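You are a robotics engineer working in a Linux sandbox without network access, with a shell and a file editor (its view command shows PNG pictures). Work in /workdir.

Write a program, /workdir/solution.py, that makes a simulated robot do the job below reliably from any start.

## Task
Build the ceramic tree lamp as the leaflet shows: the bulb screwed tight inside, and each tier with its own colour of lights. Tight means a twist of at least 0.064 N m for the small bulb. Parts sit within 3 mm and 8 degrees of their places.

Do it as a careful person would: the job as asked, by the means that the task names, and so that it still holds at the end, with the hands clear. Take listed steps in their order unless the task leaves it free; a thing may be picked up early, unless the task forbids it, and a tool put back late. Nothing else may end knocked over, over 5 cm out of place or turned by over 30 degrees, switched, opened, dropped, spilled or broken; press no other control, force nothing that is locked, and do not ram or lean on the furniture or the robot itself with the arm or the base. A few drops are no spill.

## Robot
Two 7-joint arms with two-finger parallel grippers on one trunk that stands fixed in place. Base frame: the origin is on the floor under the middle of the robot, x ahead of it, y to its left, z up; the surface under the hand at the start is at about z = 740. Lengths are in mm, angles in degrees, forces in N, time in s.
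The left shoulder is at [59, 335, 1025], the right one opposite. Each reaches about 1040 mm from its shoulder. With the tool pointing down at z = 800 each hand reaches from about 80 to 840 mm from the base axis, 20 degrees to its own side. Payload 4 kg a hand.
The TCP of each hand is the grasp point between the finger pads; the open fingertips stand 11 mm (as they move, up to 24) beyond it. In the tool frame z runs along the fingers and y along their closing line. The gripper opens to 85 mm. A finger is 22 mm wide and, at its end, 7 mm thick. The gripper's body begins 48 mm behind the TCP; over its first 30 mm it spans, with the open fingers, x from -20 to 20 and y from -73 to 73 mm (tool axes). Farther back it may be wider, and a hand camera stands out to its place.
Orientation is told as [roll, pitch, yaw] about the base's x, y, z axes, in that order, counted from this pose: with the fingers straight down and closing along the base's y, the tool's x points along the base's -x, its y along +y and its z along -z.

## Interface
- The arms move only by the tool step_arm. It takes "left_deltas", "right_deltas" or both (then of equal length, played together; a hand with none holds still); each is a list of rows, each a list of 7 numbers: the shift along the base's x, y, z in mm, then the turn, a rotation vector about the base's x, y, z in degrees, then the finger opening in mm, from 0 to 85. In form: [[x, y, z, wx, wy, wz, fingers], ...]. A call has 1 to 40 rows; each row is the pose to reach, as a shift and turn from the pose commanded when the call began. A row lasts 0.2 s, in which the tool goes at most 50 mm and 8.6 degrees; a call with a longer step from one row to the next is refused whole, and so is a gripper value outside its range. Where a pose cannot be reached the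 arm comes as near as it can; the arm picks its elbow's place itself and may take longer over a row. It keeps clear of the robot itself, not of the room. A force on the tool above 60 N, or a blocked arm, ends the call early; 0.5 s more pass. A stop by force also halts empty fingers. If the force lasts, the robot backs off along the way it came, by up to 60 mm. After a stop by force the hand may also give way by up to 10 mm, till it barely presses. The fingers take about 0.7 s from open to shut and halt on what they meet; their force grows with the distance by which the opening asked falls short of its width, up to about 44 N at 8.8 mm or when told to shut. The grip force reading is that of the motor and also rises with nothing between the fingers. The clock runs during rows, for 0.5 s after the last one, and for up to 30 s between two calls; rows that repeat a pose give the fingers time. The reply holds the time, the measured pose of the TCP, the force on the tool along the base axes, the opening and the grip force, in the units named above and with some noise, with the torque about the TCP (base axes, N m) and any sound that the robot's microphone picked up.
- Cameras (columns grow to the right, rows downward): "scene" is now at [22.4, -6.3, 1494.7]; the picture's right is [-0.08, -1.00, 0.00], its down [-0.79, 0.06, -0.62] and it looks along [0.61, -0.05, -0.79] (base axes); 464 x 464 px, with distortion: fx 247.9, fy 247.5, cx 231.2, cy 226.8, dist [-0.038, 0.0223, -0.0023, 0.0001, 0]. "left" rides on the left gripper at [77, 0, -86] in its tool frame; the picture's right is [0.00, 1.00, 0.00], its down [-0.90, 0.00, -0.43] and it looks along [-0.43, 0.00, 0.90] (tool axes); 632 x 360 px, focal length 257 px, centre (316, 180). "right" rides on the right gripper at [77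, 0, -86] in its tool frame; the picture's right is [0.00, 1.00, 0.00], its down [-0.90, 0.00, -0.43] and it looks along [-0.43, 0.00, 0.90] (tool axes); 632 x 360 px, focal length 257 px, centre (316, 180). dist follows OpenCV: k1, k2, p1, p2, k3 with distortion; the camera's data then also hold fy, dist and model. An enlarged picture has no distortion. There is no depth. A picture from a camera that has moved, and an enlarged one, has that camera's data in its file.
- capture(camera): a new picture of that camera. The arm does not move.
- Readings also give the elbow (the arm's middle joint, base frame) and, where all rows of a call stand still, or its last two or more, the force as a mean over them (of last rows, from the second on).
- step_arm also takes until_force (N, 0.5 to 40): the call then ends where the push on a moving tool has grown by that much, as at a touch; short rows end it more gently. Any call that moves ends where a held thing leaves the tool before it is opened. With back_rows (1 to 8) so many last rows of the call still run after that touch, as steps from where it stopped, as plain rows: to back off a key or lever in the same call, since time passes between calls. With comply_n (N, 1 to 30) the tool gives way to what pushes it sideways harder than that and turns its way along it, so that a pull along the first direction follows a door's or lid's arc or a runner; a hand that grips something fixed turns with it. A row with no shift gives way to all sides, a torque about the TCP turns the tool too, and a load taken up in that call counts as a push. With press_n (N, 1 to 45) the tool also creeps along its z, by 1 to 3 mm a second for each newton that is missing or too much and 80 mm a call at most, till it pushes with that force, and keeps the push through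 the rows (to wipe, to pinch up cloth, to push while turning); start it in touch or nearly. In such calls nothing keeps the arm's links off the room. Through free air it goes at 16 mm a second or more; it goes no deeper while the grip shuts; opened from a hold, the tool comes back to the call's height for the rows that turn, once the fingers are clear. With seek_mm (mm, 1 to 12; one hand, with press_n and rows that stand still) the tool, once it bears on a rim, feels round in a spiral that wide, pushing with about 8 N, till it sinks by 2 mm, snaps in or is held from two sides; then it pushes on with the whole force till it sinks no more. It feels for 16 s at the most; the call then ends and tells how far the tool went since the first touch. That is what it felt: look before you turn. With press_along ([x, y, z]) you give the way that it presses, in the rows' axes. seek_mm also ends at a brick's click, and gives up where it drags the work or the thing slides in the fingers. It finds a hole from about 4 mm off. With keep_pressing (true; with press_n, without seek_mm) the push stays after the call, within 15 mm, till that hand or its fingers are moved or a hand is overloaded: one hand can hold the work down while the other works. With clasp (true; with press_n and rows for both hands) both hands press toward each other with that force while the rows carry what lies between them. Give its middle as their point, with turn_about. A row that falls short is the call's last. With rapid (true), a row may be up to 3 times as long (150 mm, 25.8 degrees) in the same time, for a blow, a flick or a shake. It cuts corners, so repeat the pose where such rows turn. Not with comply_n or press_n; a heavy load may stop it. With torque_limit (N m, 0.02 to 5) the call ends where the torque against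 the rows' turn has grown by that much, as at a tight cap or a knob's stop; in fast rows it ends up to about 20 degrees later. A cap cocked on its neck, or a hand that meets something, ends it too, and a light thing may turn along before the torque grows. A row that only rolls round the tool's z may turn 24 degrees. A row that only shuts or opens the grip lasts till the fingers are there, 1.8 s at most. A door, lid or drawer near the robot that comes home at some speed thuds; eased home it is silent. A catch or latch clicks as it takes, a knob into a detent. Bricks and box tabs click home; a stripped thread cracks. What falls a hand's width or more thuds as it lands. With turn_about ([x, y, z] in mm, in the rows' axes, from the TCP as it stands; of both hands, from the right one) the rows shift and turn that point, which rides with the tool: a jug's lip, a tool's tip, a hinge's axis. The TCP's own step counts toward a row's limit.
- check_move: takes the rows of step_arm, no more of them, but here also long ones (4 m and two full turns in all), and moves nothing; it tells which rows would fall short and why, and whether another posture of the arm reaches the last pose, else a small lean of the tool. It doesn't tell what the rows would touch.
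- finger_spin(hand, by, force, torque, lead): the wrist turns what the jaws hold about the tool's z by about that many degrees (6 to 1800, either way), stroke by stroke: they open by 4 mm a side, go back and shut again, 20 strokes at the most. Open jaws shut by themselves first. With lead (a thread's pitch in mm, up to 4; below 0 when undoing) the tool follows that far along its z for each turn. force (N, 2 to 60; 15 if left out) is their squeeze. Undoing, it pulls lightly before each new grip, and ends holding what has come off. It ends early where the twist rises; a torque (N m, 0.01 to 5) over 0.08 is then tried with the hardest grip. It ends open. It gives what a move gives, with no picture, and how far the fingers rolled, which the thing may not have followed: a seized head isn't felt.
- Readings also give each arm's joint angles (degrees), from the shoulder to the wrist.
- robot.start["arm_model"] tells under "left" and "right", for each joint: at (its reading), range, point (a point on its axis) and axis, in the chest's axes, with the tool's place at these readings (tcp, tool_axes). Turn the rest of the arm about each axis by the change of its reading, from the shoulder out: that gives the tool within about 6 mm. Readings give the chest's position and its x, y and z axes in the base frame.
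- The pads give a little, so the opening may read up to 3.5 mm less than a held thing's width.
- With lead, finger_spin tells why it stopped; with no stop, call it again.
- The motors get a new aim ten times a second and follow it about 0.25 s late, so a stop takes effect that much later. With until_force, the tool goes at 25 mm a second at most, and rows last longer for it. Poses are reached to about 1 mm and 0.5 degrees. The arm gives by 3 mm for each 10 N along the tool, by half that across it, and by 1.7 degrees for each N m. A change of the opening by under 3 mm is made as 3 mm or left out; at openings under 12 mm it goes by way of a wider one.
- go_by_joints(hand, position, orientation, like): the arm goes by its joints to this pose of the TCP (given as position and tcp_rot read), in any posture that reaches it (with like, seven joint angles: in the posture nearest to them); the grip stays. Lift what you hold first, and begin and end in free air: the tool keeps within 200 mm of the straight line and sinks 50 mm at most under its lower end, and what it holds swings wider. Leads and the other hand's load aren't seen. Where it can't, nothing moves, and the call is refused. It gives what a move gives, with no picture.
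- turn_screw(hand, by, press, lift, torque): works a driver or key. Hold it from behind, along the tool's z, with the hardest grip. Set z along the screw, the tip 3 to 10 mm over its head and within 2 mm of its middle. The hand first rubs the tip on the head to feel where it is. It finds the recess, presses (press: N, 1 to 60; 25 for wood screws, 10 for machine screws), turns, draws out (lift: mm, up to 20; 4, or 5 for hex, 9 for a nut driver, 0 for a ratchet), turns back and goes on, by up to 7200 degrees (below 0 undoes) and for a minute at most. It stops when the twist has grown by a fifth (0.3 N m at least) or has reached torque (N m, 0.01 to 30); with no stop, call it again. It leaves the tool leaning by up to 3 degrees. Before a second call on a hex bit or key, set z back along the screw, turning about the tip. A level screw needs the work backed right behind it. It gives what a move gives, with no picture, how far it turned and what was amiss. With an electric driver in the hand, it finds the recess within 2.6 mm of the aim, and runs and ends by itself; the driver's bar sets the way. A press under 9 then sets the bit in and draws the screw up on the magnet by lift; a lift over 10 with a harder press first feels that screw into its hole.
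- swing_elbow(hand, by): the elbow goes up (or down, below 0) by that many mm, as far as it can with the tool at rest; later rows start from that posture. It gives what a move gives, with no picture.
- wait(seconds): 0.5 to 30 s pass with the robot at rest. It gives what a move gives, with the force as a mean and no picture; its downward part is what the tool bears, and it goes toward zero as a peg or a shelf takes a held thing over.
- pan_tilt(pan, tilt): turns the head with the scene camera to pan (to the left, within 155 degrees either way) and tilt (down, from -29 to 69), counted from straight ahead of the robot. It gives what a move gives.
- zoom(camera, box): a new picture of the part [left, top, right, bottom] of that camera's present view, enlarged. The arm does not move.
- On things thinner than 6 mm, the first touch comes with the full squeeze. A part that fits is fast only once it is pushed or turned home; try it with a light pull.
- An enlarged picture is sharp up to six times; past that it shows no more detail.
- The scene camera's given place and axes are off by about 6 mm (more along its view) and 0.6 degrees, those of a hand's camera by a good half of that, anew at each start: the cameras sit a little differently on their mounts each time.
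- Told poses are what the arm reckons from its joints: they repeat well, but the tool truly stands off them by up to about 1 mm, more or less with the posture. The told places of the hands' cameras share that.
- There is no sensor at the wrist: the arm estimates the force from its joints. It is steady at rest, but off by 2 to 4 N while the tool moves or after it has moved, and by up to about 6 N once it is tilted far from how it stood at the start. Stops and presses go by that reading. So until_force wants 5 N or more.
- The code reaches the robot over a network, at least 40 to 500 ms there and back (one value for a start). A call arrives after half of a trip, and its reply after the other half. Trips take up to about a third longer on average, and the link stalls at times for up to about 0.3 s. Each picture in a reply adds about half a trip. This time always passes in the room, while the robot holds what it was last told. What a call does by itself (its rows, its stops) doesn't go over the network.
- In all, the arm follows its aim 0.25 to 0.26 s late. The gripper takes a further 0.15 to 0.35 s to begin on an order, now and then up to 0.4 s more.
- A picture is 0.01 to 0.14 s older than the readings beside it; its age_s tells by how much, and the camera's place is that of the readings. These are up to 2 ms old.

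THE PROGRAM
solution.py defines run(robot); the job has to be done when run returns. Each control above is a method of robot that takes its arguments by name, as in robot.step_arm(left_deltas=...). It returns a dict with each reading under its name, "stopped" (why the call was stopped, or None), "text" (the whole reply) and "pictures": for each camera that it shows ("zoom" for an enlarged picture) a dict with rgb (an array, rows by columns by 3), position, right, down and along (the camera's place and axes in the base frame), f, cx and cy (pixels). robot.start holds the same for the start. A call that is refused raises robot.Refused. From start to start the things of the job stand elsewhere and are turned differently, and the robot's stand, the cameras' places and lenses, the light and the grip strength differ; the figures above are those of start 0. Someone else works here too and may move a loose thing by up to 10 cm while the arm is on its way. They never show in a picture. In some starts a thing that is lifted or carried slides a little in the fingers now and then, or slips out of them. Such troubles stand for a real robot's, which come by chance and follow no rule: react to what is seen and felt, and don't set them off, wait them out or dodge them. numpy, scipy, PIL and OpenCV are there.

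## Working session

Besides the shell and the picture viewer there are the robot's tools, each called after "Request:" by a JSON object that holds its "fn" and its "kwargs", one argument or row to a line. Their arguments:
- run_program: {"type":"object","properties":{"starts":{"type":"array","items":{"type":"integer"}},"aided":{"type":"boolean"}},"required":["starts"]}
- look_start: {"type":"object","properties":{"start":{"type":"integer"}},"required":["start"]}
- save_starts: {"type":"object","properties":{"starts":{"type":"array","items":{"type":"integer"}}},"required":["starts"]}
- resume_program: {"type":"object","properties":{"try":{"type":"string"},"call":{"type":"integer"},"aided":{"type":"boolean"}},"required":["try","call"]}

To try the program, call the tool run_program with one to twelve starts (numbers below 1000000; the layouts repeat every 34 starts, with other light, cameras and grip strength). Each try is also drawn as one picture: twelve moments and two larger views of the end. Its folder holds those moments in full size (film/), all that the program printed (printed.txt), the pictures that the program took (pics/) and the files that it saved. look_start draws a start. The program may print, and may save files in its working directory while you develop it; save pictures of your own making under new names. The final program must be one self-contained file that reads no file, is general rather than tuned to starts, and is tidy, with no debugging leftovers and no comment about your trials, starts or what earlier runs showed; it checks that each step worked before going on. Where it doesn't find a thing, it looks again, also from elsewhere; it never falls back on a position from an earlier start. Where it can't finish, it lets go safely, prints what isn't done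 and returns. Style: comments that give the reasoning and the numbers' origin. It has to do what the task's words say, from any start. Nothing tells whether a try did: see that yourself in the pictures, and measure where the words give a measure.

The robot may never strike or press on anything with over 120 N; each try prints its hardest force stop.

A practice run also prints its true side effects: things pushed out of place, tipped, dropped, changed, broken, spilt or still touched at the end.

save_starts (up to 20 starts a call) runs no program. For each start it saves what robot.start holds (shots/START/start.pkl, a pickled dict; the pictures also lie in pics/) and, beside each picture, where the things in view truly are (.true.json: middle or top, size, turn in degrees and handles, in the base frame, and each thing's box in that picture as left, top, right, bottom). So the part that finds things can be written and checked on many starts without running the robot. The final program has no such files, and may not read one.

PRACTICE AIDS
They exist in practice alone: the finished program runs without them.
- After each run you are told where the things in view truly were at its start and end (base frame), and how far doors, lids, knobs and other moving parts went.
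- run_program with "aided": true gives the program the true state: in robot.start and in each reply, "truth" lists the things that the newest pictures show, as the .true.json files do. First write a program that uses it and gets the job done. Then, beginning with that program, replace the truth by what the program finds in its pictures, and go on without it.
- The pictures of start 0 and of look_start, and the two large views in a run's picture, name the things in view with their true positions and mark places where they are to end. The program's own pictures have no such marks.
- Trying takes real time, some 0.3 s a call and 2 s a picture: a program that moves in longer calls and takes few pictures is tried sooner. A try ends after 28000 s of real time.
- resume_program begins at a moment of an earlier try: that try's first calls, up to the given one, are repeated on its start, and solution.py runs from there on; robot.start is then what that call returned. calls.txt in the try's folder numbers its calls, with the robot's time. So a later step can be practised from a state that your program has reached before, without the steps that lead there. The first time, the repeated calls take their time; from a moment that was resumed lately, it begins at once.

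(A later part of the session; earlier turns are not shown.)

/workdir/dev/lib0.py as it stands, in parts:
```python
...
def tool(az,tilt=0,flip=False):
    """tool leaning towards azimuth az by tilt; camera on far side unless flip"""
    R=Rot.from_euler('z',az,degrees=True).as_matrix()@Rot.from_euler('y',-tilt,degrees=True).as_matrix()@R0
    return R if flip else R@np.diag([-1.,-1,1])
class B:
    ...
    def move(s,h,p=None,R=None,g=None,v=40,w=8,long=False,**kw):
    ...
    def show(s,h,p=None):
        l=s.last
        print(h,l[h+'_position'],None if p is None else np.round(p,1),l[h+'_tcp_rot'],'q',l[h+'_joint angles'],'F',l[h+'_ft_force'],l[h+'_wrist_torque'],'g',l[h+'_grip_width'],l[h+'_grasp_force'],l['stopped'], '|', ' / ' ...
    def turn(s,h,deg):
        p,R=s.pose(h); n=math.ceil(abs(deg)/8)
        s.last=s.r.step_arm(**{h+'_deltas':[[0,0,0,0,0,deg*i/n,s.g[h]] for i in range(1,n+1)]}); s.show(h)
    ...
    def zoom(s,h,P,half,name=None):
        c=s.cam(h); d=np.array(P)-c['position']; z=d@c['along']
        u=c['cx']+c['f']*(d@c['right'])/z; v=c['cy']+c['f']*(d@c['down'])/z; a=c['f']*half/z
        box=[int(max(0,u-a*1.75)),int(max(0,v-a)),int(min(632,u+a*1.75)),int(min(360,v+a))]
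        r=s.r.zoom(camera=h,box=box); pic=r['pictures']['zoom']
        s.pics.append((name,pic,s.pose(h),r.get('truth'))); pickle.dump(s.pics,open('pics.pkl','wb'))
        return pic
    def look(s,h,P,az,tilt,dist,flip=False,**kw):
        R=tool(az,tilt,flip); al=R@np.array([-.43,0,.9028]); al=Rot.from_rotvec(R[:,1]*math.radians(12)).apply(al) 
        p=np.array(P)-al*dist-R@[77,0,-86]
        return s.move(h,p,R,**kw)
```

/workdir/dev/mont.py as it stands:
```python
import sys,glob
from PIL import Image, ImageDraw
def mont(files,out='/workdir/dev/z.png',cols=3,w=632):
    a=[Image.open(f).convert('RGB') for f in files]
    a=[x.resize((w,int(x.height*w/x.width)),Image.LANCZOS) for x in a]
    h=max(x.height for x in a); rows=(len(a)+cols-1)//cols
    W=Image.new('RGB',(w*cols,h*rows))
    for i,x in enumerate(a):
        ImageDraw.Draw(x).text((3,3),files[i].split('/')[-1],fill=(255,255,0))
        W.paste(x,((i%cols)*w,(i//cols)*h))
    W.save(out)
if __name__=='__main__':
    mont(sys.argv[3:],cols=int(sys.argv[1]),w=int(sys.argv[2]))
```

View /workdir/dev/z.png

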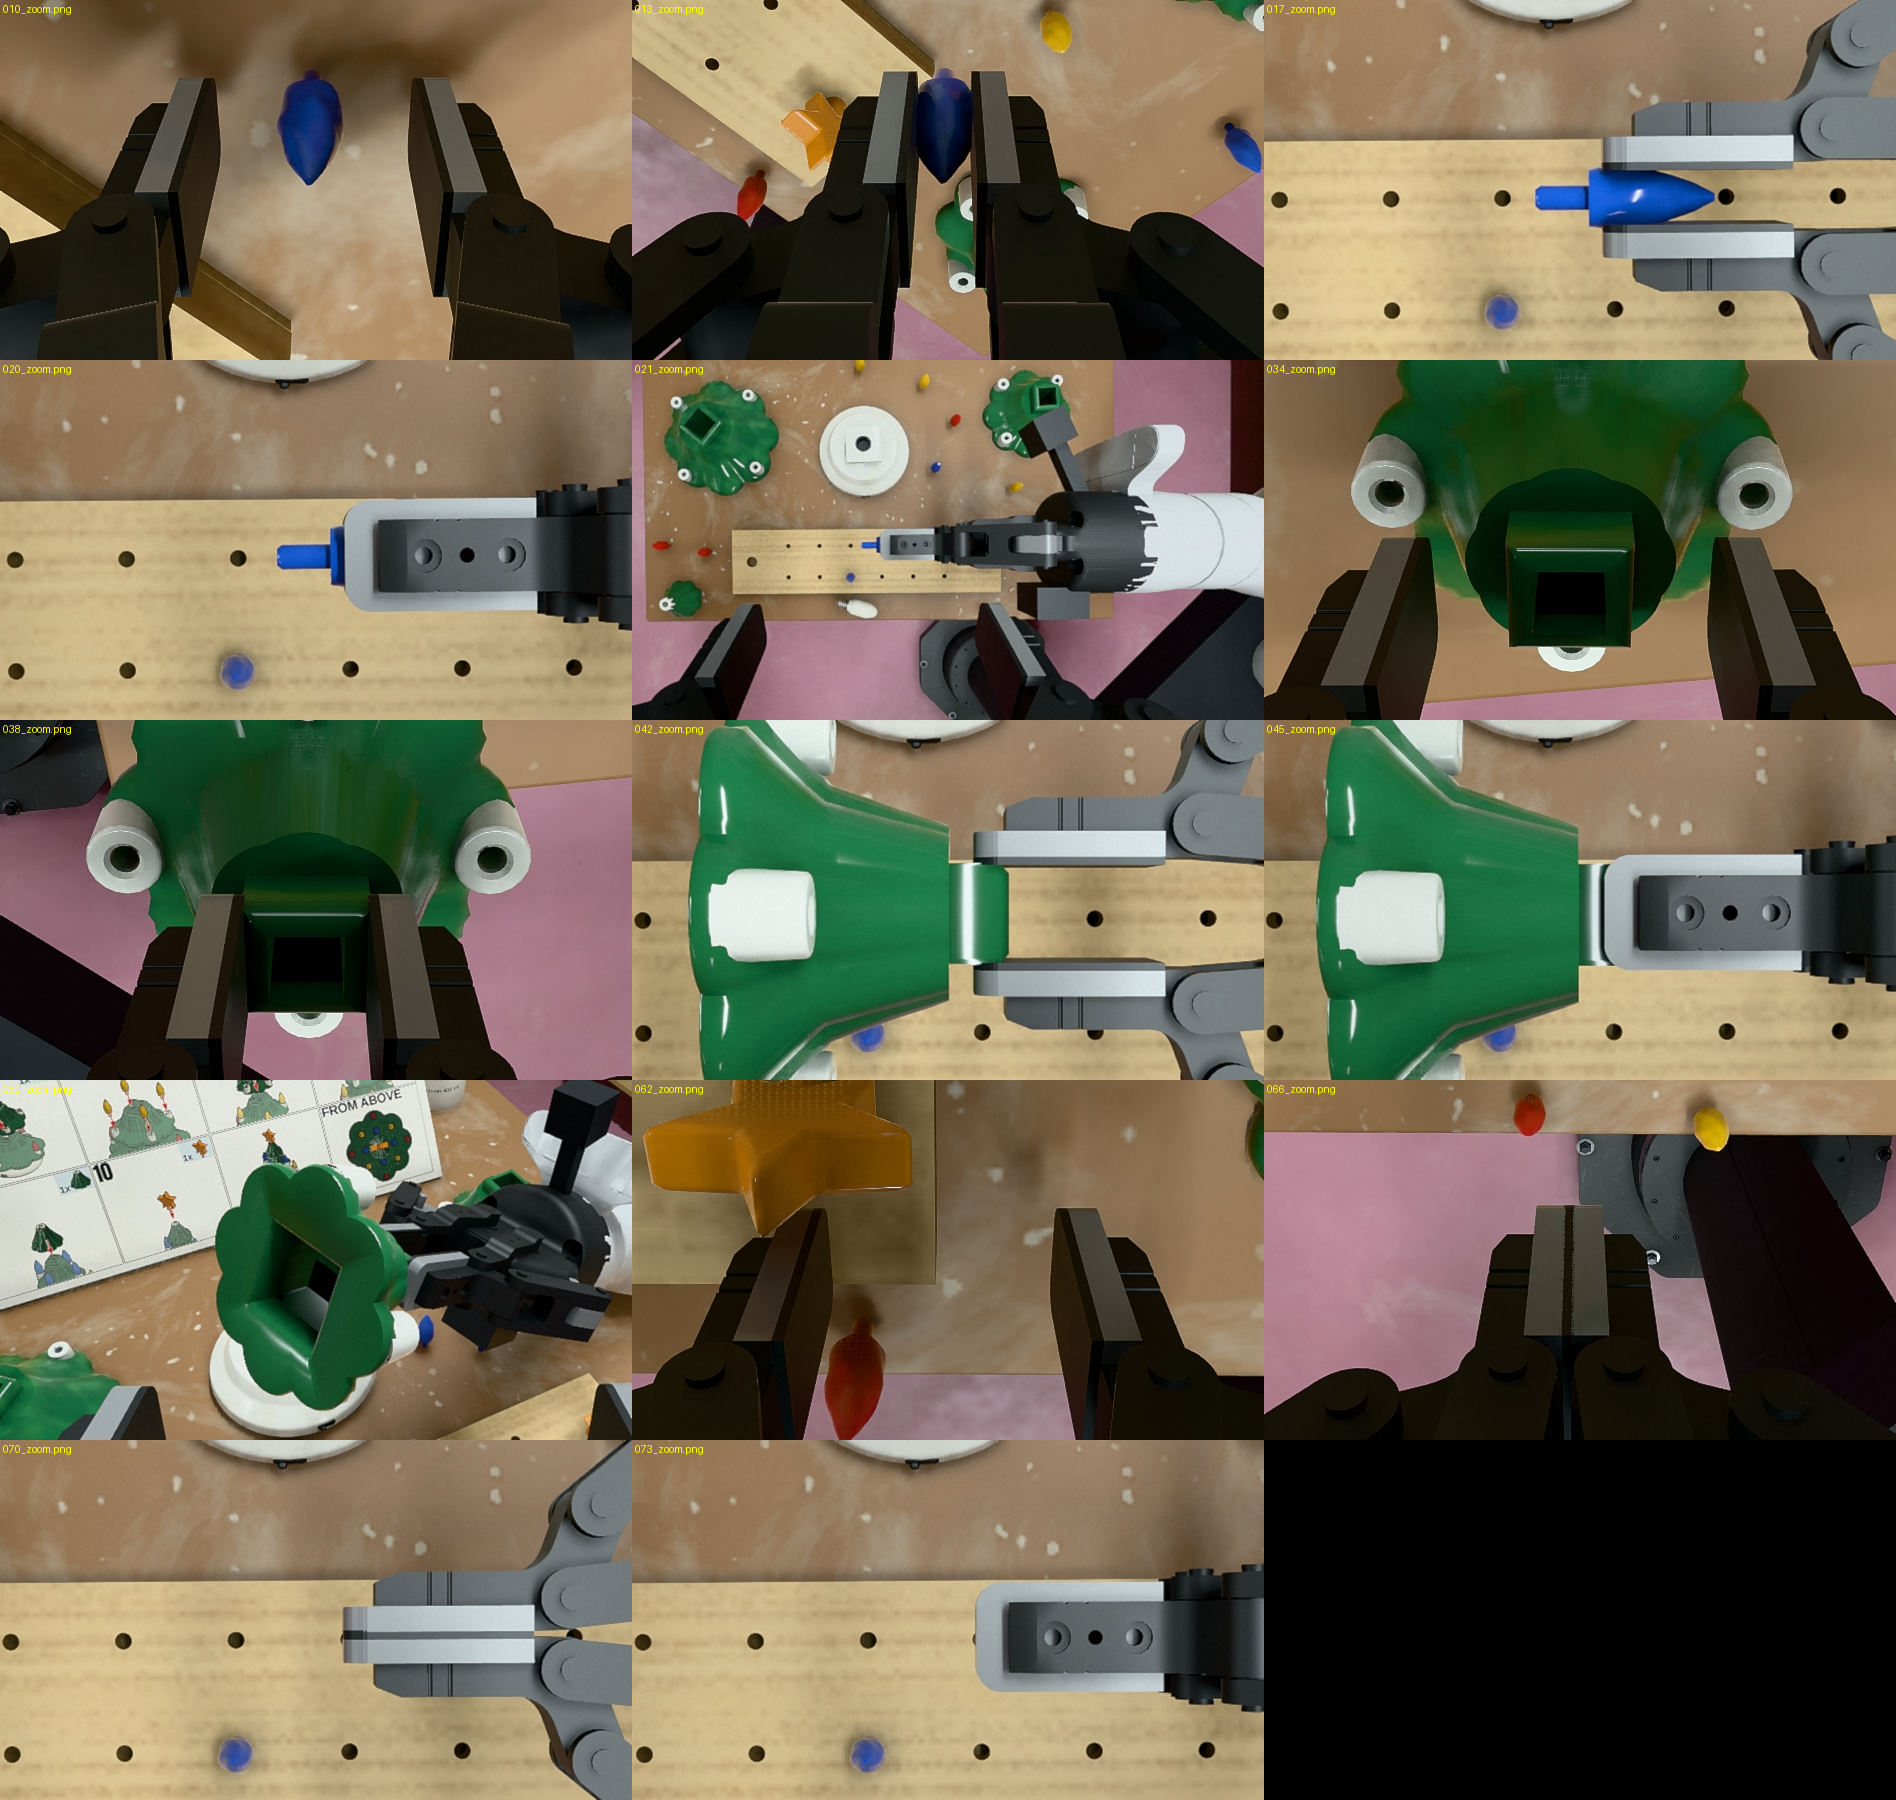

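```bash
cd /workdir; cat > dev/u.py <<'E'
import pickle,numpy as np,cv2,json
from PIL import Image
np.set_printoptions(precision=2,suppress=True,linewidth=200)
def rays(pic,uv):
    uv=np.atleast_2d(uv).astype(float)
    return np.array(pic['along'])+np.outer((uv[:,0]-pic['cx'])/pic['f'],pic['right'])+np.outer((uv[:,1]-pic['cy'])/pic['f'],pic['down'])
def back(pic,uv,z):
    d=rays(pic,uv); return np.array(pic['position'])+d*((z-pic['position'][2])/d[:,2])[:,None]
def load(f):
    p=json.load(open(f.replace('.png','.json'))); p={k:(np.array(v) if isinstance(v,list) else v) for k,v in p.items()}; p['rgb']=np.array(Image.open(f).convert('RGB')); return p
E
python3 - <<'E'
import sys; sys.path.insert(0,'dev')
from u import *
p=load('runs/006_start0/pics/026_zoom.png'); print('bulb',back(p,[[822-632,775-720],[958-632,968-720]],751))
p=load('runs/008_start0/pics/021_zoom.png'); print(p['f'],p['position'])
print('strip',back(p,[[100,171],[100,234],[369,234],[120,202],[156,186],[156,217],[312,217]],757))
print('table',back(p,[[14,258],[481,258],[481,5],[14,5]],740))
P=pickle.load(open('runs/008_start0/pics.pkl','rb'))
for nm,pic,pose,_ in P:
    print(nm,pic['f'],pic['position'],pose[0])
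p=load('runs/008_start0/pics/062_zoom.png'); print('star',back(p,[[763-632,1235-1080]],802))
# hand in the tool frame
Q=np.array([579.0,-61.4,960]); z=np.array([.7071,.7071,0]); x=np.array([.7071,-.7071,0])
def tl(p,uv,h=960): X=back(p,uv,h)-Q; return np.c_[X@x,X@z]
p=load('runs/008_start0/pics/021_zoom.png')
print('hand',tl(p,[[1020-632,430-360],[1060-632,410-360],[1076-632,437-360],[1040-632,455-360],[1185-632,430-360],[1090-632,470-360],[1030-632,590-360],[1030-632,617-360],[1090-632,617-360],[1045-632,495-360],[1150-632,492-360],[1150-632,590-360],[1260-632,498-360],[880-632,532-360],[880-632,560-360]]))
p=load('runs/008_start0/pics/017_zoom.png')
print('light',tl(p,[[1536-1264,188],[1536-1264,209],[1590-1264,170],[1590-1264,225],[1640-1264,171],[1680-1264,180],[1716-1264,197]]))
p=load('runs/008_start0/pics/042_zoom.png')
print('small',tl(p,[[949-632,826-720],[949-632,1001-720],[1008-632,868-720],[1008-632,960-720],[836-632,760-720],[836-632,720-720]]))
E
```

```text
bulb [[573.4   55.54 751.  ]
 [522.31  30.32 751.  ]]
318.5 [ 600.2  -39.2 1189.9]
strip [[ 745.24   85.28  757.  ]
 [ 684.95  146.29  757.  ]
 [ 425.47 -111.93  757.  ]
 [ 696.29   96.08  757.  ]
 [ 676.87   46.05  757.  ]
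 [ 647.18   76.03  757.  ]
 [ 496.75  -73.65  757.  ]]
table [[ 750.77  263.79  740.  ]
 [ 282.46 -202.36  740.  ]
 [ 535.01 -453.41  740.  ]
 [1001.13    9.39  740.  ]]
light before 655.0 [ 643.7 -184.1  864.2] [ 567.  -184.5  777. ]
light held 659.1 [ 644.  -184.1 1013.8] [ 567.3 -184.4  927. ]
light side 1140.2 [ 600.2  -39.  1190. ] [ 577.   -15.6 1079.6]
light side2 1140.2 [ 600.1  -39.2 1190. ] [ 576.9  -15.7 1079.6]
hand 318.5 [ 600.2  -39.2 1189.9] [ 576.9  -15.7 1079.6]
small before 839.6 [ 444.2 -171.4  899.5] [ 384.8 -219.8  812.4]
small held 847.3 [ 443.9 -171.1 1050.2] [ 384.2 -219.8  963.4]
small side 1154.5 [ 599.5  -38.7 1190.3] [ 576.1  -15.5 1079.9]
small side2 1154.5 [ 599.5  -38.8 1190. ] [ 576.   -15.6 1079.6]
small under 641.4 [ 539.   123.8 1136.9] [ 558.    72.1 1035.2]
star before 757.1 [ 493.1 -184.5  883. ] [ 438.3 -130.1  796.3]
star held 763.3 [ 492.2 -184.1 1034.2] [ 438.6 -129.9  947.1]
star side 1150.0 [ 600.   -38.5 1189.9] [ 576.2  -14.9 1079.5]
star side2 1150.0 [ 600.1  -38.6 1189.9] [ 576.3  -15.  1079.5]
star [[ 472.7  -131.45  802.  ]]
hand [[  79.08  -75.85]
 [  93.33 -104.58]
 [  73.93 -116.11]
 [  61.09  -90.25]
 [  78.69 -194.36]
 [  50.2  -126.22]
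 [ -36.17  -83.16]
 [ -55.7   -83.18]
 [ -55.8  -126.48]
 [  32.32  -93.89]
 [  34.26 -169.41]
 [ -36.38 -169.68]
 [  29.71 -248.48]
 [   6.     25.03]
 [ -14.22   25.08]]
light [[-1.86 39.62]
 [-6.1  39.63]
 [ 1.74 28.72]
 [-9.35 28.74]
 [ 1.51 18.63]
 [-0.32 10.57]
 [-3.77  3.32]]
small [[ 14.39  30.07]
 [-20.52  30.04]
 [  6.03  18.3 ]
 [-12.32  18.27]
 [ 27.51  52.6 ]
 [ 35.48  52.61]]
```

```bash
cd /workdir; cat > dev/e4.py <<'E'
def Rz(a): return Rot.from_euler('z',a,degrees=True).as_matrix()
def run(robot):
    b=B(robot)
    b.turn('right',-90); b.turn('right',-90)
    b.turn('left',90);b.turn('left',90)
    for h,nm,P,az,ztip,op in (('left','tip',[737,208],21,766,50),('right','star',[473.8,-130],45,775,40),('left','bulb',[546,42],26,743,45)):
        o='right' if h=='left' else 'left'; s=1 if h=='right' else -1
        b.move(o,[450,300*s,1050],tool(0))
        b.move(h,[*P,900],tool(az),g=op)
        b.move(h,[*P,ztip+24],tool(az),v=15,until_force=8)
        b.zoom(h,[*P,770],32,nm+' before')
        b.move(h,g=0)
        p0,Rg=b.pose(h)
        b.move(h,p0+[0,0,150],v=20)
        b.zoom(h,[*P,920],32,nm+' held')
        Q=np.array([600,-40*s,1000.])
        R=tool(30*s,90); b.move(h,Q-R[:,2]*24,R)
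        R2=tool(-45*s,25); b.move(o,Q+[0,0,230]-R2@[77,0,-86],R2)
        if nm!='bulb': b.zoom(o,Q,36,nm+' side')
        R=R@Rz(90*s); b.move(h,Q-R[:,2]*24,R); b.zoom(o,Q,36,nm+' side2')
        R=tool(30*s,90); b.move(h,Q-R[:,2]*24,R)
        if nm=='tip':
            R=tool(60*s,100); b.move(h,Q+[0,0,40]-R[:,2]*24,R)
            R2=tool(60,90); al=R2@np.array([-.43,0,.9028]); b.move(o,Q+[0,0,40]-al*250-R2@[77,0,-86],R2); b.zoom(o,Q+[0,0,40]+R[:,2]*20,40,nm+' under')
        b.move(o,[450,300*s,1050],tool(0))
        b.move(h,p0+[0,0,150],Rg)
        b.move(h,p0+[0,0,10],Rg,v=30)
        b.move(h,p0,Rg,v=3)
        b.move(h,g=op)
        b.move(h,p0+[0,0,150],Rg)
E
cat dev/lib0.py dev/e4.py > solution.py
```

```text
(no output)
```

Request:
{"fn": "run_program", "kwargs": {
  "starts": [0]
}}

```text
start 0: the program ran to its end; ended at 147 s after 63 calls; force stops 0; side effects: none; picture: runs/009_start0/film.png
truly, at the start (base frame, mm): lamp base middle [698.0, -122.0, 763.0], turned -134.0 degrees; large tree tier middle [857.0, 6.0, 770.0], turned 5.0 degrees; red twist light middle [422.0, -84.0, 758.0], turned 122.0 degrees; red twist light middle [637.0, -239.0, 758.0], turned -33.0 degrees; red twist light middle [756.0, 132.0, 758.0], turned -130.0 degrees; red twist light middle [805.0, 167.0, 758.0], turned 35.0 degrees; medium tree tier middle [573.0, -322.0, 769.0], turned 138.0 degrees; yellow twist light middle [783.0, -202.0, 758.0], turned -106.0 degrees; yellow twist light middle [704.0, -246.0, 758.0], turned -66.0 degrees; yellow twist light middle [366.0, -132.0, 758.0], turned 110.0 degrees; yellow twist light middle [513.0, -232.0, 758.0], turned 171.0 degrees; small tree tier middle [385.0, -220.0, 768.0], turned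 39.0 degrees; blue twist light middle [588.0, 15.0, 765.0], turned -135.0 degrees; blue twist light middle [450.0, -327.0, 758.0], turned -145.0 degrees; blue twist light middle [611.0, -174.0, 758.0], turned -149.0 degrees; blue twist light middle [568.0, -184.0, 758.0], turned -42.0 degrees
truly, at the end (base frame, mm): lamp base middle [698.0, -122.0, 763.0], turned -134.0 degrees; large tree tier middle [857.0, 6.0, 770.0], turned 5.0 degrees; red twist light middle [422.0, -84.0, 758.0], turned 122.0 degrees; red twist light middle [637.0, -239.0, 758.0], turned -33.0 degrees; red twist light middle [756.0, 132.0, 758.0], turned -130.0 degrees; red twist light middle [805.0, 167.0, 758.0], turned 35.0 degrees; medium tree tier middle [573.0, -322.0, 769.0], turned 138.0 degrees; yellow twist light middle [783.0, -202.0, 758.0], turned -106.0 degrees; yellow twist light middle [704.0, -246.0, 758.0], turned -66.0 degrees; yellow twist light middle [366.0, -132.0, 758.0], turned 110.0 degrees; yellow twist light middle [513.0, -232.0, 758.0], turned 171.0 degrees; small tree tier middle [385.0, -220.0, 768.0], turned 39.0 degrees; blue twist light middle [588.0, 15.0, 765.0], turned -135.0 degrees; blue twist light middle [450.0, -327.0, 758.0], turned -145.0 degrees; blue twist light middle [611.0, -174.0, 758.0], turned -149.0 degrees; blue twist light middle [568.0, -184.0, 758.0], turned -42.0 degrees
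, 46.5, 75.6, 130.8, 31.7, -39.9, -77.9] F [1.7, 1.8, 1.6] [-0.16, 0.2, -0.33] g 0.0 35.3 stopped in row 9 (left hand): the held thing left the tool; the commanded pose is now the measured one | left joints allow a turn about the tool's z of: [340.0, -270.0] / heard: thud / stopped in row 9 (left hand): the held thing left the tool; the commanded pose is now the measured one
right [576.4, 16.4, 1119.5] [ 576.4   16.4 1119.5] [0.1, 24.6, -134.9] q [9.0, 30.8, -41.7, 64.0, 20.2, 67.2, -0.6] F [1.5, -0.4, -0.7] [0.06, 0.16, 0.05] g 40.5 0.0 None | right joints allow a turn about the tool's z of: [190.0, -200.0]
left [578.6, 52.3, 999.2] [ 579.2   52.  1000. ] [90.1, 0.0, -120.0] q [53.9, 53.4, 38.9, 139.2, 1.5, -96.5, -120.0] F [1.2, 1.0, 3.1] [0.18, 0.22, -0.17] g 0.0 34.7 None | left joints allow a turn about the tool's z of: [220.0, -210.0]
left [579.2, 51.8, 1000.9] [ 579.2   52.  1000. ] [-88.0, 89.7, 61.8] q [72.0, 74.6, 72.3, 139.7, -0.8, -95.6, -66.4] F [0.7, 1.9, 1.1] [-0.02, 0.02, -0.24] g 0.0 34.9 None | left joints allow a turn about the tool's z of: [130.0, -300.0]
right [450.3, -300.6, 1049.7] [ 450. -300. 1050.] [0.0, 0.2, 179.9] q [-19.4, 14.1, -30.1, 91.7, 7.2, 76.0, -11.8] F [0.8, 0.2, -1.2] [0.04, 0.38, -0.05] g 40.5 0.0 None | right joints allow a turn about the tool's z of: [170.0, -240.0]
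left [545.5, 42.8, 929.2] [545.5  42.3 929.4] [0.1, -0.8, -153.3] q [20.7, 41.6, -18.3, 69.6, 12.0, 71.0, -65.4] F [-2.2, 0.6, 0.8] [-0.03, -0.41, 0.04] g 0.0 35.1 None | left joints allow a turn about the tool's z of: [270.0, -150.0]
left [545.7, 41.8, 789.5] [545.5  42.3 789.4] [0.4, -0.2, -153.7] q [21.7, 50.9, -16.1, 79.3, 15.5, 51.7, -68.0] F [0.5, 1.5, -0.1] [-0.16, 0.06, 0.02] g 0.0 35.2 None | left joints allow a turn about the tool's z of: [270.0, -160.0]
left [546.0, 42.3, 779.2] [545.5  42.3 779.4] [0.4, -0.1, -153.6] q [21.8, 51.8, -15.8, 79.6, 15.6, 50.4, -68.1] F [0.7, 0.8, 0.2] [-0.12, 0.05, -0.07] g 0.0 35.0 None | left joints allow a turn about the tool's z of: [270.0, -160.0]
left [546.0, 42.2, 779.4] [546.   42.3 779.2] [0.5, -0.1, -153.6] q [21.8, 51.8, -15.8, 79.7, 15.7, 50.4, -68.1] F [0.2, 0.9, 1.6] [-0.15, -0.05, 0.0] g 45.2 0.0 None | left joints allow a turn about the tool's z of: [270.0, -160.0]
left [545.3, 42.6, 929.4] [545.5  42.3 929.4] [0.5, -0.4, -153.6] q [20.3, 41.3, -19.2, 70.2, 12.7, 70.3, -65.6] F [-0.7, 0.2, 2.5] [-0.15, -0.22, 0.16] g 45.2 0.1 None | left joints allow a turn about the tool's z of: [270.0, -150.0]
```

```bash
cd /workdir; d=$(ls -d runs/* | tail -1); cut -c1-330 $d/printed.txt | sed 's/ q \[[^]]*\]//; s/| [a-z]* joints allow.*//' | grep -v "g 85" | cut -c1-160 | awk 'NR%1==0' | grep -E "g (1|2|3)[0-9]\.[0-9] [34]|stopped|reach" | awk '{print}' | head -40 | cut -c1-150; python3 dev/mont.py 4 474 $d/pics/*zoom.png
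```

```text
left [737.1, 207.9, 790.4] [737.  207.9 789.7] [0.1, 0.0, -159.2] F [-0.6, 1.6, 0.8] [-0.07, -0.16, 0.11] g 26.0 43.2 None 
left [737.0, 208.6, 939.7] [737.1 207.9 940.4] [0.1, 0.0, -159.2] F [0.8, 0.2, -0.1] [0.22, 0.0, 0.11] g 26.0 43.5 None 
left [580.0, 51.8, 1000.5] [ 579.2   52.  1000. ] [85.0, 89.6, -124.7] F [1.8, 1.3, 1.4] [-0.07, -0.07, -0.21] g 25.5 43.8 None 
left [578.4, 51.4, 1000.6] [ 579.2   52.  1000. ] [90.2, 0.3, -119.9] F [1.0, 0.7, 0.2] [-0.1, -0.25, -0.02] g 25.5 43.6 None 
left [579.4, 52.1, 1000.3] [ 579.2   52.  1000. ] [176.3, 90.0, -33.4] F [1.6, 1.1, 1.3] [0.01, 0.0, -0.29] g 18.0 43.6 None 
left [588.5, 60.1, 1035.4] [ 588.2   60.5 1035.8] [178.0, 80.0, -62.1] F [1.6, 2.2, 1.4] [0.21, -0.22, -0.24] g 18.0 44.1 None 
left [736.4, 208.3, 940.3] [737.1 207.9 940.4] [0.4, -0.4, -159.5] F [-1.6, 2.0, -0.2] [-0.24, -0.27, 0.11] g 18.0 43.7 None 
left [737.4, 208.0, 801.6] [737.1 207.9 800.4] [0.1, 0.2, -159.0] F [-0.3, 0.0, 2.4] [0.0, -0.22, 0.05] g 18.0 44.2 None 
left [737.6, 207.9, 801.5] [737.1 207.9 790.4] [0.0, 0.3, -159.0] F [-7.0, 1.3, 17.9] [0.09, 0.02, 0.04] g 18.0 43.5 None 
right [474.1, -129.4, 798.9] [ 474.2 -129.3  799. ] [-0.2, -0.2, -135.0] F [0.2, -0.6, -1.4] [0.09, -0.06, -0.03] g 12.0 43.3 None 
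right [474.2, -129.0, 948.7] [ 474.1 -129.4  948.9] [-0.2, -0.1, -135.0] F [0.9, -0.1, -1.2] [-0.04, 0.04, -0.26] g 12.0 43.3 None 
right [579.1, -53.0, 999.6] [ 579.2  -52.  1000. ] [122.7, 89.8, -27.5] F [2.1, -0.9, -2.8] [0.42, -0.66, 0.29] g 12.0 43.9 None 
right [579.4, -51.3, 1000.3] [ 579.2  -52.  1000. ] [-90.0, 0.1, 119.9] F [1.7, -1.0, -3.5] [0.49, -0.65, 0.12] g 12.0 43.7 None 
right [578.7, -52.2, 999.5] [ 579.2  -52.  1000. ] [20.5, 89.8, -129.4] F [1.8, -1.3, -2.7] [0.18, -0.47, 0.3] g 12.0 43.3 None 
right [473.3, -129.3, 948.1] [ 474.1 -129.4  948.9] [-0.2, -0.2, -135.0] F [0.9, -0.5, -0.6] [-0.05, 0.09, 0.0] g 12.0 43.7 None 
right [473.4, -129.2, 808.9] [ 474.1 -129.4  808.9] [-0.2, -0.2, -135.0] F [1.0, 0.7, -1.6] [-0.05, 0.2, 0.07] g 12.0 43.6 None 
right [475.0, -129.3, 799.3] [ 474.1 -129.4  798.9] [-0.2, -0.2, -135.0] F [0.2, -0.3, -0.4] [0.07, 0.14, 0.11] g 12.0 43.2 None 
left [546.3, 42.2, 779.7] [546.  42. 767.] [0.5, 0.3, -154.0] F [-1.1, 1.6, 2.0] [-0.31, -0.13, 0.1] g 44.8 0.0 stopped in row 9 (left hand): the forc
left [545.5, 42.3, 779.4] [546.3  42.2 779.7] [0.4, -0.4, -153.6] F [-0.4, 1.2, -0.2] [-0.16, -0.15, 0.01] g 19.2 43.3 None 
left [545.6, 42.5, 929.0] [545.5  42.3 929.4] [0.1, 0.1, -153.7] F [0.3, 1.0, -0.4] [-0.15, 0.02, 0.07] g 19.2 43.7 None 
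left [567.5, 47.5, 977.0] [ 579.2   52.  1000. ] [21.0, 60.1, -174.8] F [1.7, 1.8, 1.6] [-0.16, 0.2, -0.33] g 0.0 35.3 stopped in row 9 (left hand): t
```

View /workdir/dev/z.png

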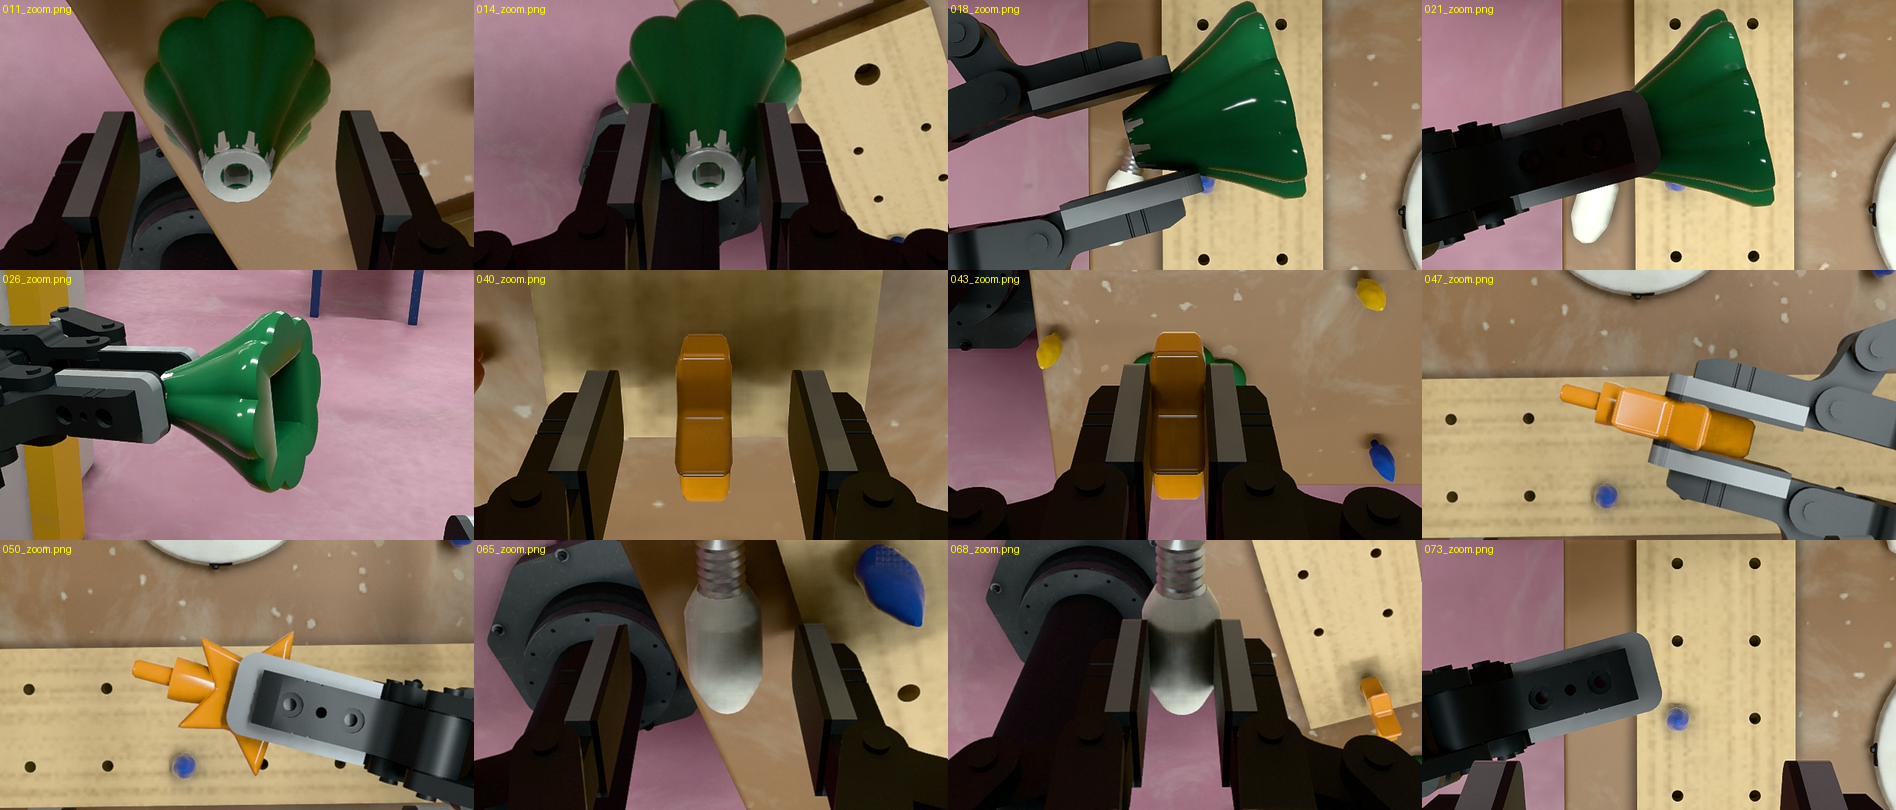

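```bash
cd /workdir
cat > dev/e5.py <<'E'
def Rz(a): return Rot.from_euler('z',a,degrees=True).as_matrix()
def run(robot):
    import sys; sys.stdout=open('log.txt','w')
    b=B(robot)
    b.turn('right',-90); b.turn('right',-90)
    b.turn('left',90);b.turn('left',90)
    b.move('left',[300,520,1080],tool(35)); 
    h='right'
    for P in ([600,-100,900],[690,-120,830]):
        b.move(h,P,tool(10))
        for i in range(4): b.move(h,P,tool(10))
        b.last=robot.wait(seconds=1); b.show(h)
    print('small steps')
    for d in ([.3,0,0],[.3,0,0],[.3,0,0],[-.3,0,0],[-.3,0,0],[0,.5,0],[0,-.5,0],[0,0,2],[0,0,2],[0,0,2],[0,0,10],[0,0,-10],[0,0,-2],[0,0,-2],[0,0,0]):
        b.last=robot.step_arm(right_deltas=[[*d,0,0,0,85]]); b.show(h,d)
    print('views')
    def shot(nm,box=[126,0,506,216]):
        r=robot.zoom(camera=h,box=box); b.pics.append((nm,r['pictures']['zoom'],b.pose(h),None))
    for az,t,d in ((0,10,260),(-90,10,260),(100,10,260),(45,35,220),(-20,35,200),(45,-10,300)):
        b.look(h,[560,-20,757],az,t,d); shot('strip')
    for nm,P,half in (('small',[385,-220,770],55),('medium',[573,-322,770],70),('base',[698,-122,770],70),('large',[857,6,770],90)):
        for az,t in ((20,25),(-15,55),(65,55)) if nm!='large' else ((20,25),(5,55),(50,55)):
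            b.look(h,P,az if nm!='small' else az+10,t if nm!='small' else t-10,230); b.zoom(h,P,half,nm)
    b.look(h,[698,-122,770],20,60,230); b.zoom(h,[698,-122,770],40,'base')
    pickle.dump(b.pics,open('pics.pkl','wb'))
    b.move('right',[300,-520,1080],tool(-35))
    for pan in (-70,0,70):
        robot.pan_tilt(pan=pan,tilt=45); robot.capture(camera='scene')
    sys.stdout.flush()
E
cat dev/lib0.py dev/e5.py > solution.py; python3 -c "
import pickle,numpy as np
from PIL import Image
Image.fromarray(np.hstack([pickle.load(open(f'shots/{s}/start.pkl','rb'))['pictures']['scene']['rgb'] for s in (11,27,7)])).save('dev/z2.png')"
```

```text
(no output)
```

Request:
{"fn": "run_program", "kwargs": {
  "starts": [0]
}}

```text
start 0: the program ran to its end; ended at 106 s after 77 calls; force stops 0; side effects: none; picture: runs/010_start0/film.png
truly, at the start (base frame, mm): lamp base middle [698.0, -122.0, 763.0], turned -134.0 degrees; large tree tier middle [857.0, 6.0, 770.0], turned 5.0 degrees; red twist light middle [422.0, -84.0, 758.0], turned 122.0 degrees; red twist light middle [637.0, -239.0, 758.0], turned -33.0 degrees; red twist light middle [756.0, 132.0, 758.0], turned -130.0 degrees; red twist light middle [805.0, 167.0, 758.0], turned 35.0 degrees; medium tree tier middle [573.0, -322.0, 769.0], turned 138.0 degrees; yellow twist light middle [783.0, -202.0, 758.0], turned -106.0 degrees; yellow twist light middle [704.0, -246.0, 758.0], turned -66.0 degrees; yellow twist light middle [366.0, -132.0, 758.0], turned 110.0 degrees; yellow twist light middle [513.0, -232.0, 758.0], turned 171.0 degrees; small tree tier middle [385.0, -220.0, 768.0], turned 39.0 degrees; blue twist light middle [588.0, 15.0, 765.0], turned -135.0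 degrees; blue twist light middle [450.0, -327.0, 758.0], turned -145.0 degrees; blue twist light middle [611.0, -174.0, 758.0], turned -149.0 degrees; blue twist light middle [568.0, -184.0, 758.0], turned -42.0 degrees
truly, at the end (base frame, mm): lamp base middle [698.0, -122.0, 763.0], turned -134.0 degrees; large tree tier middle [857.0, 6.0, 770.0], turned 5.0 degrees; red twist light middle [422.0, -84.0, 758.0], turned 122.0 degrees; red twist light middle [637.0, -239.0, 758.0], turned -33.0 degrees; red twist light middle [756.0, 132.0, 758.0], turned -130.0 degrees; red twist light middle [805.0, 167.0, 758.0], turned 35.0 degrees; medium tree tier middle [573.0, -322.0, 769.0], turned 138.0 degrees; yellow twist light middle [783.0, -202.0, 758.0], turned -106.0 degrees; yellow twist light middle [704.0, -246.0, 758.0], turned -66.0 degrees; yellow twist light middle [366.0, -132.0, 758.0], turned 110.0 degrees; yellow twist light middle [513.0, -232.0, 758.0], turned 171.0 degrees; small tree tier middle [385.0, -220.0, 768.0], turned 39.0 degrees; blue twist light middle [588.0, 15.0, 765.0], turned -135.0 degrees; blue twist light middle [611.0, -174.0, 758.0], turned -149.0 degrees; blue twist light middle [568.0, -184.0, 758.0], turned -42.0 degrees; tree tip middle [737.0, 208.0, 761.0], turned -159.0 degrees
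```

```bash
cd /workdir; d=$(ls -d runs/* | tail -1); cat $d/log.txt | sed 's/ q \[[^]]*\]//; s/| [a-z]* joints allow.*//; s/ g 8.*None//' | tail -n +6 | head -29 | cut -c1-100; grep -E "stopped|reach" $d/log.txt | cut -c1-400;  python3 dev/mont.py 3 464 $(ls $d/pics/*scene.png | tail -3); python3 -c "
from PIL import Image
import numpy as np
Image.fromarray(np.vstack([np.array(Image.open('dev/z.png')),np.array(Image.open('dev/z2.png'))])).save('dev/z.png')"
```

```text
right [600.0, -100.2, 900.3] [ 600. -100.  900.] [0.3, 0.3, -170.0] F [0.2, -0.6, -1.1] [-0.28, -0.0
right [600.1, -100.3, 900.4] [ 600. -100.  900.] [-0.3, -0.1, -170.0] F [1.1, 0.3, -0.6] [-0.27, 0.1
right [600.5, -99.3, 899.0] [ 600. -100.  900.] [0.2, -0.2, -170.0] F [0.5, 0.1, -0.7] [-0.05, 0.09,
right [599.2, -100.4, 900.6] [ 600. -100.  900.] [-0.3, 0.0, -170.0] F [1.4, -0.2, -1.0] [-0.04, 0.1
right [600.4, -100.2, 899.4] [ 600. -100.  900.] [0.2, -0.2, -170.0] F [1.6, -0.2, -0.9] [-0.02, 0.2
right [600.4, -100.2, 899.8] None [0.2, -0.1, -170.0] F [1.4, -0.2, -0.9] [-0.04, 0.13, -0.19] | 
right [689.9, -119.1, 831.0] [ 690. -120.  830.] [0.2, 0.1, -170.0] F [-0.2, -0.2, 1.3] [-0.01, 0.02
right [689.4, -120.6, 829.5] [ 690. -120.  830.] [-0.2, 0.2, -170.1] F [0.4, -0.5, -0.8] [0.07, 0.16
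right [690.2, -119.2, 828.8] [ 690. -120.  830.] [0.0, -0.1, -170.1] F [0.2, -1.0, 0.0] [0.14, -0.03
right [690.7, -121.0, 830.5] [ 690. -120.  830.] [0.0, 0.0, -170.1] F [0.6, -0.7, -0.3] [0.05, 0.1, 
right [690.3, -119.6, 830.6] [ 690. -120.  830.] [0.0, 0.0, -169.6] F [0.4, -0.2, 0.8] [-0.03, 0.05,
right [690.0, -119.6, 830.2] None [0.0, -0.1, -169.6] F [0.5, -0.1, -0.1] [-0.03, 0.02, 0.03] | 
small steps
right [690.0, -119.6, 830.2] [0.3 0.  0. ] [0.0, -0.1, -169.6] F [0.6, 0.1, 0.2] [-0.04, 0.06, 0.03]
right [690.0, -119.6, 830.2] [0.3 0.  0. ] [0.0, -0.1, -169.6] F [0.6, 0.1, 0.0] [-0.05, 0.06, 0.02]
right [690.0, -119.6, 830.2] [0.3 0.  0. ] [0.0, -0.1, -169.6] F [0.5, 0.1, 0.2] [-0.02, 0.02, 0.01]
right [690.0, -119.6, 830.2] [-0.3  0.   0. ] [0.0, -0.1, -169.6] F [0.6, 0.0, 0.0] [-0.01, 0.06, 0.
right [690.0, -119.6, 830.2] [-0.3  0.   0. ] [0.0, -0.1, -169.6] F [0.4, 0.0, 0.0] [-0.01, 0.04, 0.
right [690.0, -119.6, 830.2] [0.  0.5 0. ] [0.0, -0.1, -169.6] F [0.3, -0.2, 0.1] [0.0, -0.02, 0.02]
right [690.0, -119.6, 830.2] [ 0.  -0.5  0. ] [0.0, -0.1, -169.6] F [0.6, 0.0, 0.0] [-0.03, 0.03, 0.
right [690.1, -119.4, 832.2] [0 0 2] [0.0, -0.1, -169.6] F [0.4, -0.8, -0.5] [0.06, 0.04, -0.05] 
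right [690.1, -119.5, 834.3] [0 0 2] [0.0, -0.1, -169.6] F [1.6, -0.5, -1.0] [0.04, 0.32, -0.1] 
right [690.1, -119.6, 836.5] [0 0 2] [0.0, -0.1, -169.6] F [0.7, 0.6, -0.6] [-0.09, 0.14, -0.12] 
right [689.9, -119.4, 846.2] [ 0  0 10] [0.0, 0.0, -169.6] F [1.1, 0.5, -0.9] [0.04, 0.23, 0.04] 
right [689.6, -119.5, 836.5] [  0   0 -10] [0.0, -0.1, -169.6] F [0.2, 0.4, 0.7] [-0.1, 0.1, -0.08] 
right [689.6, -119.8, 833.9] [ 0  0 -2] [0.0, -0.1, -169.6] F [1.0, 0.4, -0.4] [-0.06, 0.15, -0.15] 
right [690.6, -119.8, 831.7] [ 0  0 -2] [0.0, -0.1, -169.6] F [1.0, 0.1, 0.4] [-0.01, 0.03, -0.13] 
right [690.7, -119.8, 832.1] [0 0 0] [0.0, -0.1, -169.6] F [1.0, -0.1, 0.6] [0.02, 0.03, -0.11] 
views
right [563.6, -20.7, 918.3] [567.8 -64.5 918.5] [0.3, 9.7, 3.3] q [53.1, 74.1, 100.3, 52.0, -82.8, 117.4, -175.1] F [1.6, 0.0, -0.9] [-0.08, 0.36, -0.21] g 85.2 0.0 None | right hand out of reach, approached as far as the arm can: row 12 (row 12: joint 6, 7 at its end (1 is at the shoulder); short by 3.0 mm and 6.0 degrees) / right joints allow a turn about the tool's z of: [0.0, -350.0]
right [563.6, -21.7, 918.2] [493.2 -86.8 847. ] [0.3, 9.7, 2.8] q [53.1, 74.1, 100.2, 52.3, -82.7, 117.3, -175.3] F [2.0, 0.3, -1.6] [-0.15, 0.57, -0.14] g 85.2 0.1 None | right hand out of reach, approached as far as the arm can: row 1 (row 1: joint 6, 7 at its end (1 is at the shoulder); short by 6.0 mm and 7.0 degrees) / right joints allow a turn about the tool's z of: [0.0, -350.0]
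right [329.8, -245.7, 893.5] [ 271.5 -210.1  850.8] [1.2, 17.2, -152.4] q [86.8, -0.7, 74.8, 144.9, -8.7, 18.6, 23.4] F [1.5, -0.2, -1.2] [0.07, 0.14, -0.02] g 85.2 0.1 None | right hand out of reach, approached as far as the arm can: row 1 (row 1: joint 4 at its end (1 is at the shoulder); short by 8.0 mm and 4.0 degrees) / right joints allow a turn about the tool's z of: [200.0, -270.0]
right [336.9, -261.7, 887.8] [ 355.5 -330.   850.8] [-1.8, 20.6, -144.8] q [104.3, -12.4, 99.3, 146.1, -0.3, 15.1, 32.9] F [1.4, -0.8, -2.3] [0.08, 0.2, 0.0] g 85.2 0.1 None | right hand out of reach, approached as far as the arm can: row 2 (row 2: joint 4 at its end (1 is at the shoulder); short by 11.0 mm and 6.0 degrees) / right joints allow a turn about the tool's z of: [240.0, -230.0]
right [478.9, -325.4, 864.5] [ 451.1 -289.3  829.8] [3.2, 37.3, -171.6] q [168.3, -21.8, 174.8, 144.8, 11.2, -23.8, 3.0] F [1.6, -1.7, -2.2] [0.2, -0.04, 0.12] g 85.2 0.1 None | right hand out of reach, approached as far as the arm can: row 3 (row 3: joint 3, 4 at its end (1 is at the shoulder); short by 11.0 mm and 5.0 degrees) / right joints allow a turn about the tool's z of: [200.0, -170.0]
right [611.5, -184.6, 878.6] [ 623.4 -149.2  884.9] [-1.5, 28.5, -155.2] q [175.4, -32.1, 163.4, 107.6, 176.5, -14.5, -159.1] F [1.0, -0.8, -0.3] [0.09, 0.15, -0.03] g 85.2 0.1 None | right hand out of reach, approached as far as the arm can: row 8 (row 8: joint 1, 5 at its end (1 is at the shoulder); short by 39.0 mm and 7.0 degrees) / right joints allow a turn about the tool's z of: [20.0, -330.
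right [610.0, -183.8, 876.9] [576.1 -89.3 829.8] [-1.9, 29.8, -156.2] q [174.9, -32.0, 162.8, 109.3, 175.7, -11.7, -159.1] F [1.5, -1.1, -0.8] [0.14, 0.17, 0.0] g 85.2 0.0 None | right hand out of reach, approached as far as the arm can: row 1 (row 1: joint 1, 5 at its end (1 is at the shoulder); short by 14.0 mm and 6.0 degrees) / right joints allow a turn about the tool's z of: [20.0, -330.0]
right [730.3, -102.8, 864.2] [782.4 -21.2 884.9] [-3.6, 35.9, -145.1] q [175.5, -48.2, 156.3, 84.8, 174.4, -18.6, -146.2] F [0.5, -0.4, -1.2] [-0.01, 0.18, -0.02] g 85.2 0.1 None | right hand out of reach, approached as far as the arm can: row 5 (row 5: joint 1, 5 at its end (1 is at the shoulder); short by 24.0 mm and 5.0 degrees) / right joints allow a turn about the tool's z of: [30.0, -320.0]
right [729.7, -101.5, 863.4] [731.3  -5.  829.8] [-3.7, 36.6, -145.7] q [175.4, -48.1, 156.0, 85.8, 174.1, -17.0, -146.2] F [1.2, 0.3, -1.0] [-0.11, 0.23, -0.06] g 85.2 0.0 None | right hand out of reach, approached as far as the arm can: row 1 (row 1: joint 1, 5 at its end (1 is at the shoulder); short by 19.0 mm and 7.0 degrees) / right joints allow a turn about the tool's z of: [30.0, -320.0]
right [534.9, -219.6, 859.3] [ 300. -520. 1080.] [-6.3, 50.9, -172.7] q [166.8, -38.8, 154.5, 144.9, 175.6, 51.6, -165.0] F [1.2, -1.2, -1.8] [0.16, -0.14, -0.01] g 85.2 0.2 None | right hand out of reach, approached as far as the arm can: row 3 (row 3: joint 4, 5 at its end (1 is at the shoulder); short by 41.0 mm and 6.0 degrees) / right joints allow a turn about the tool's z of: [20.0, -340.0]
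```

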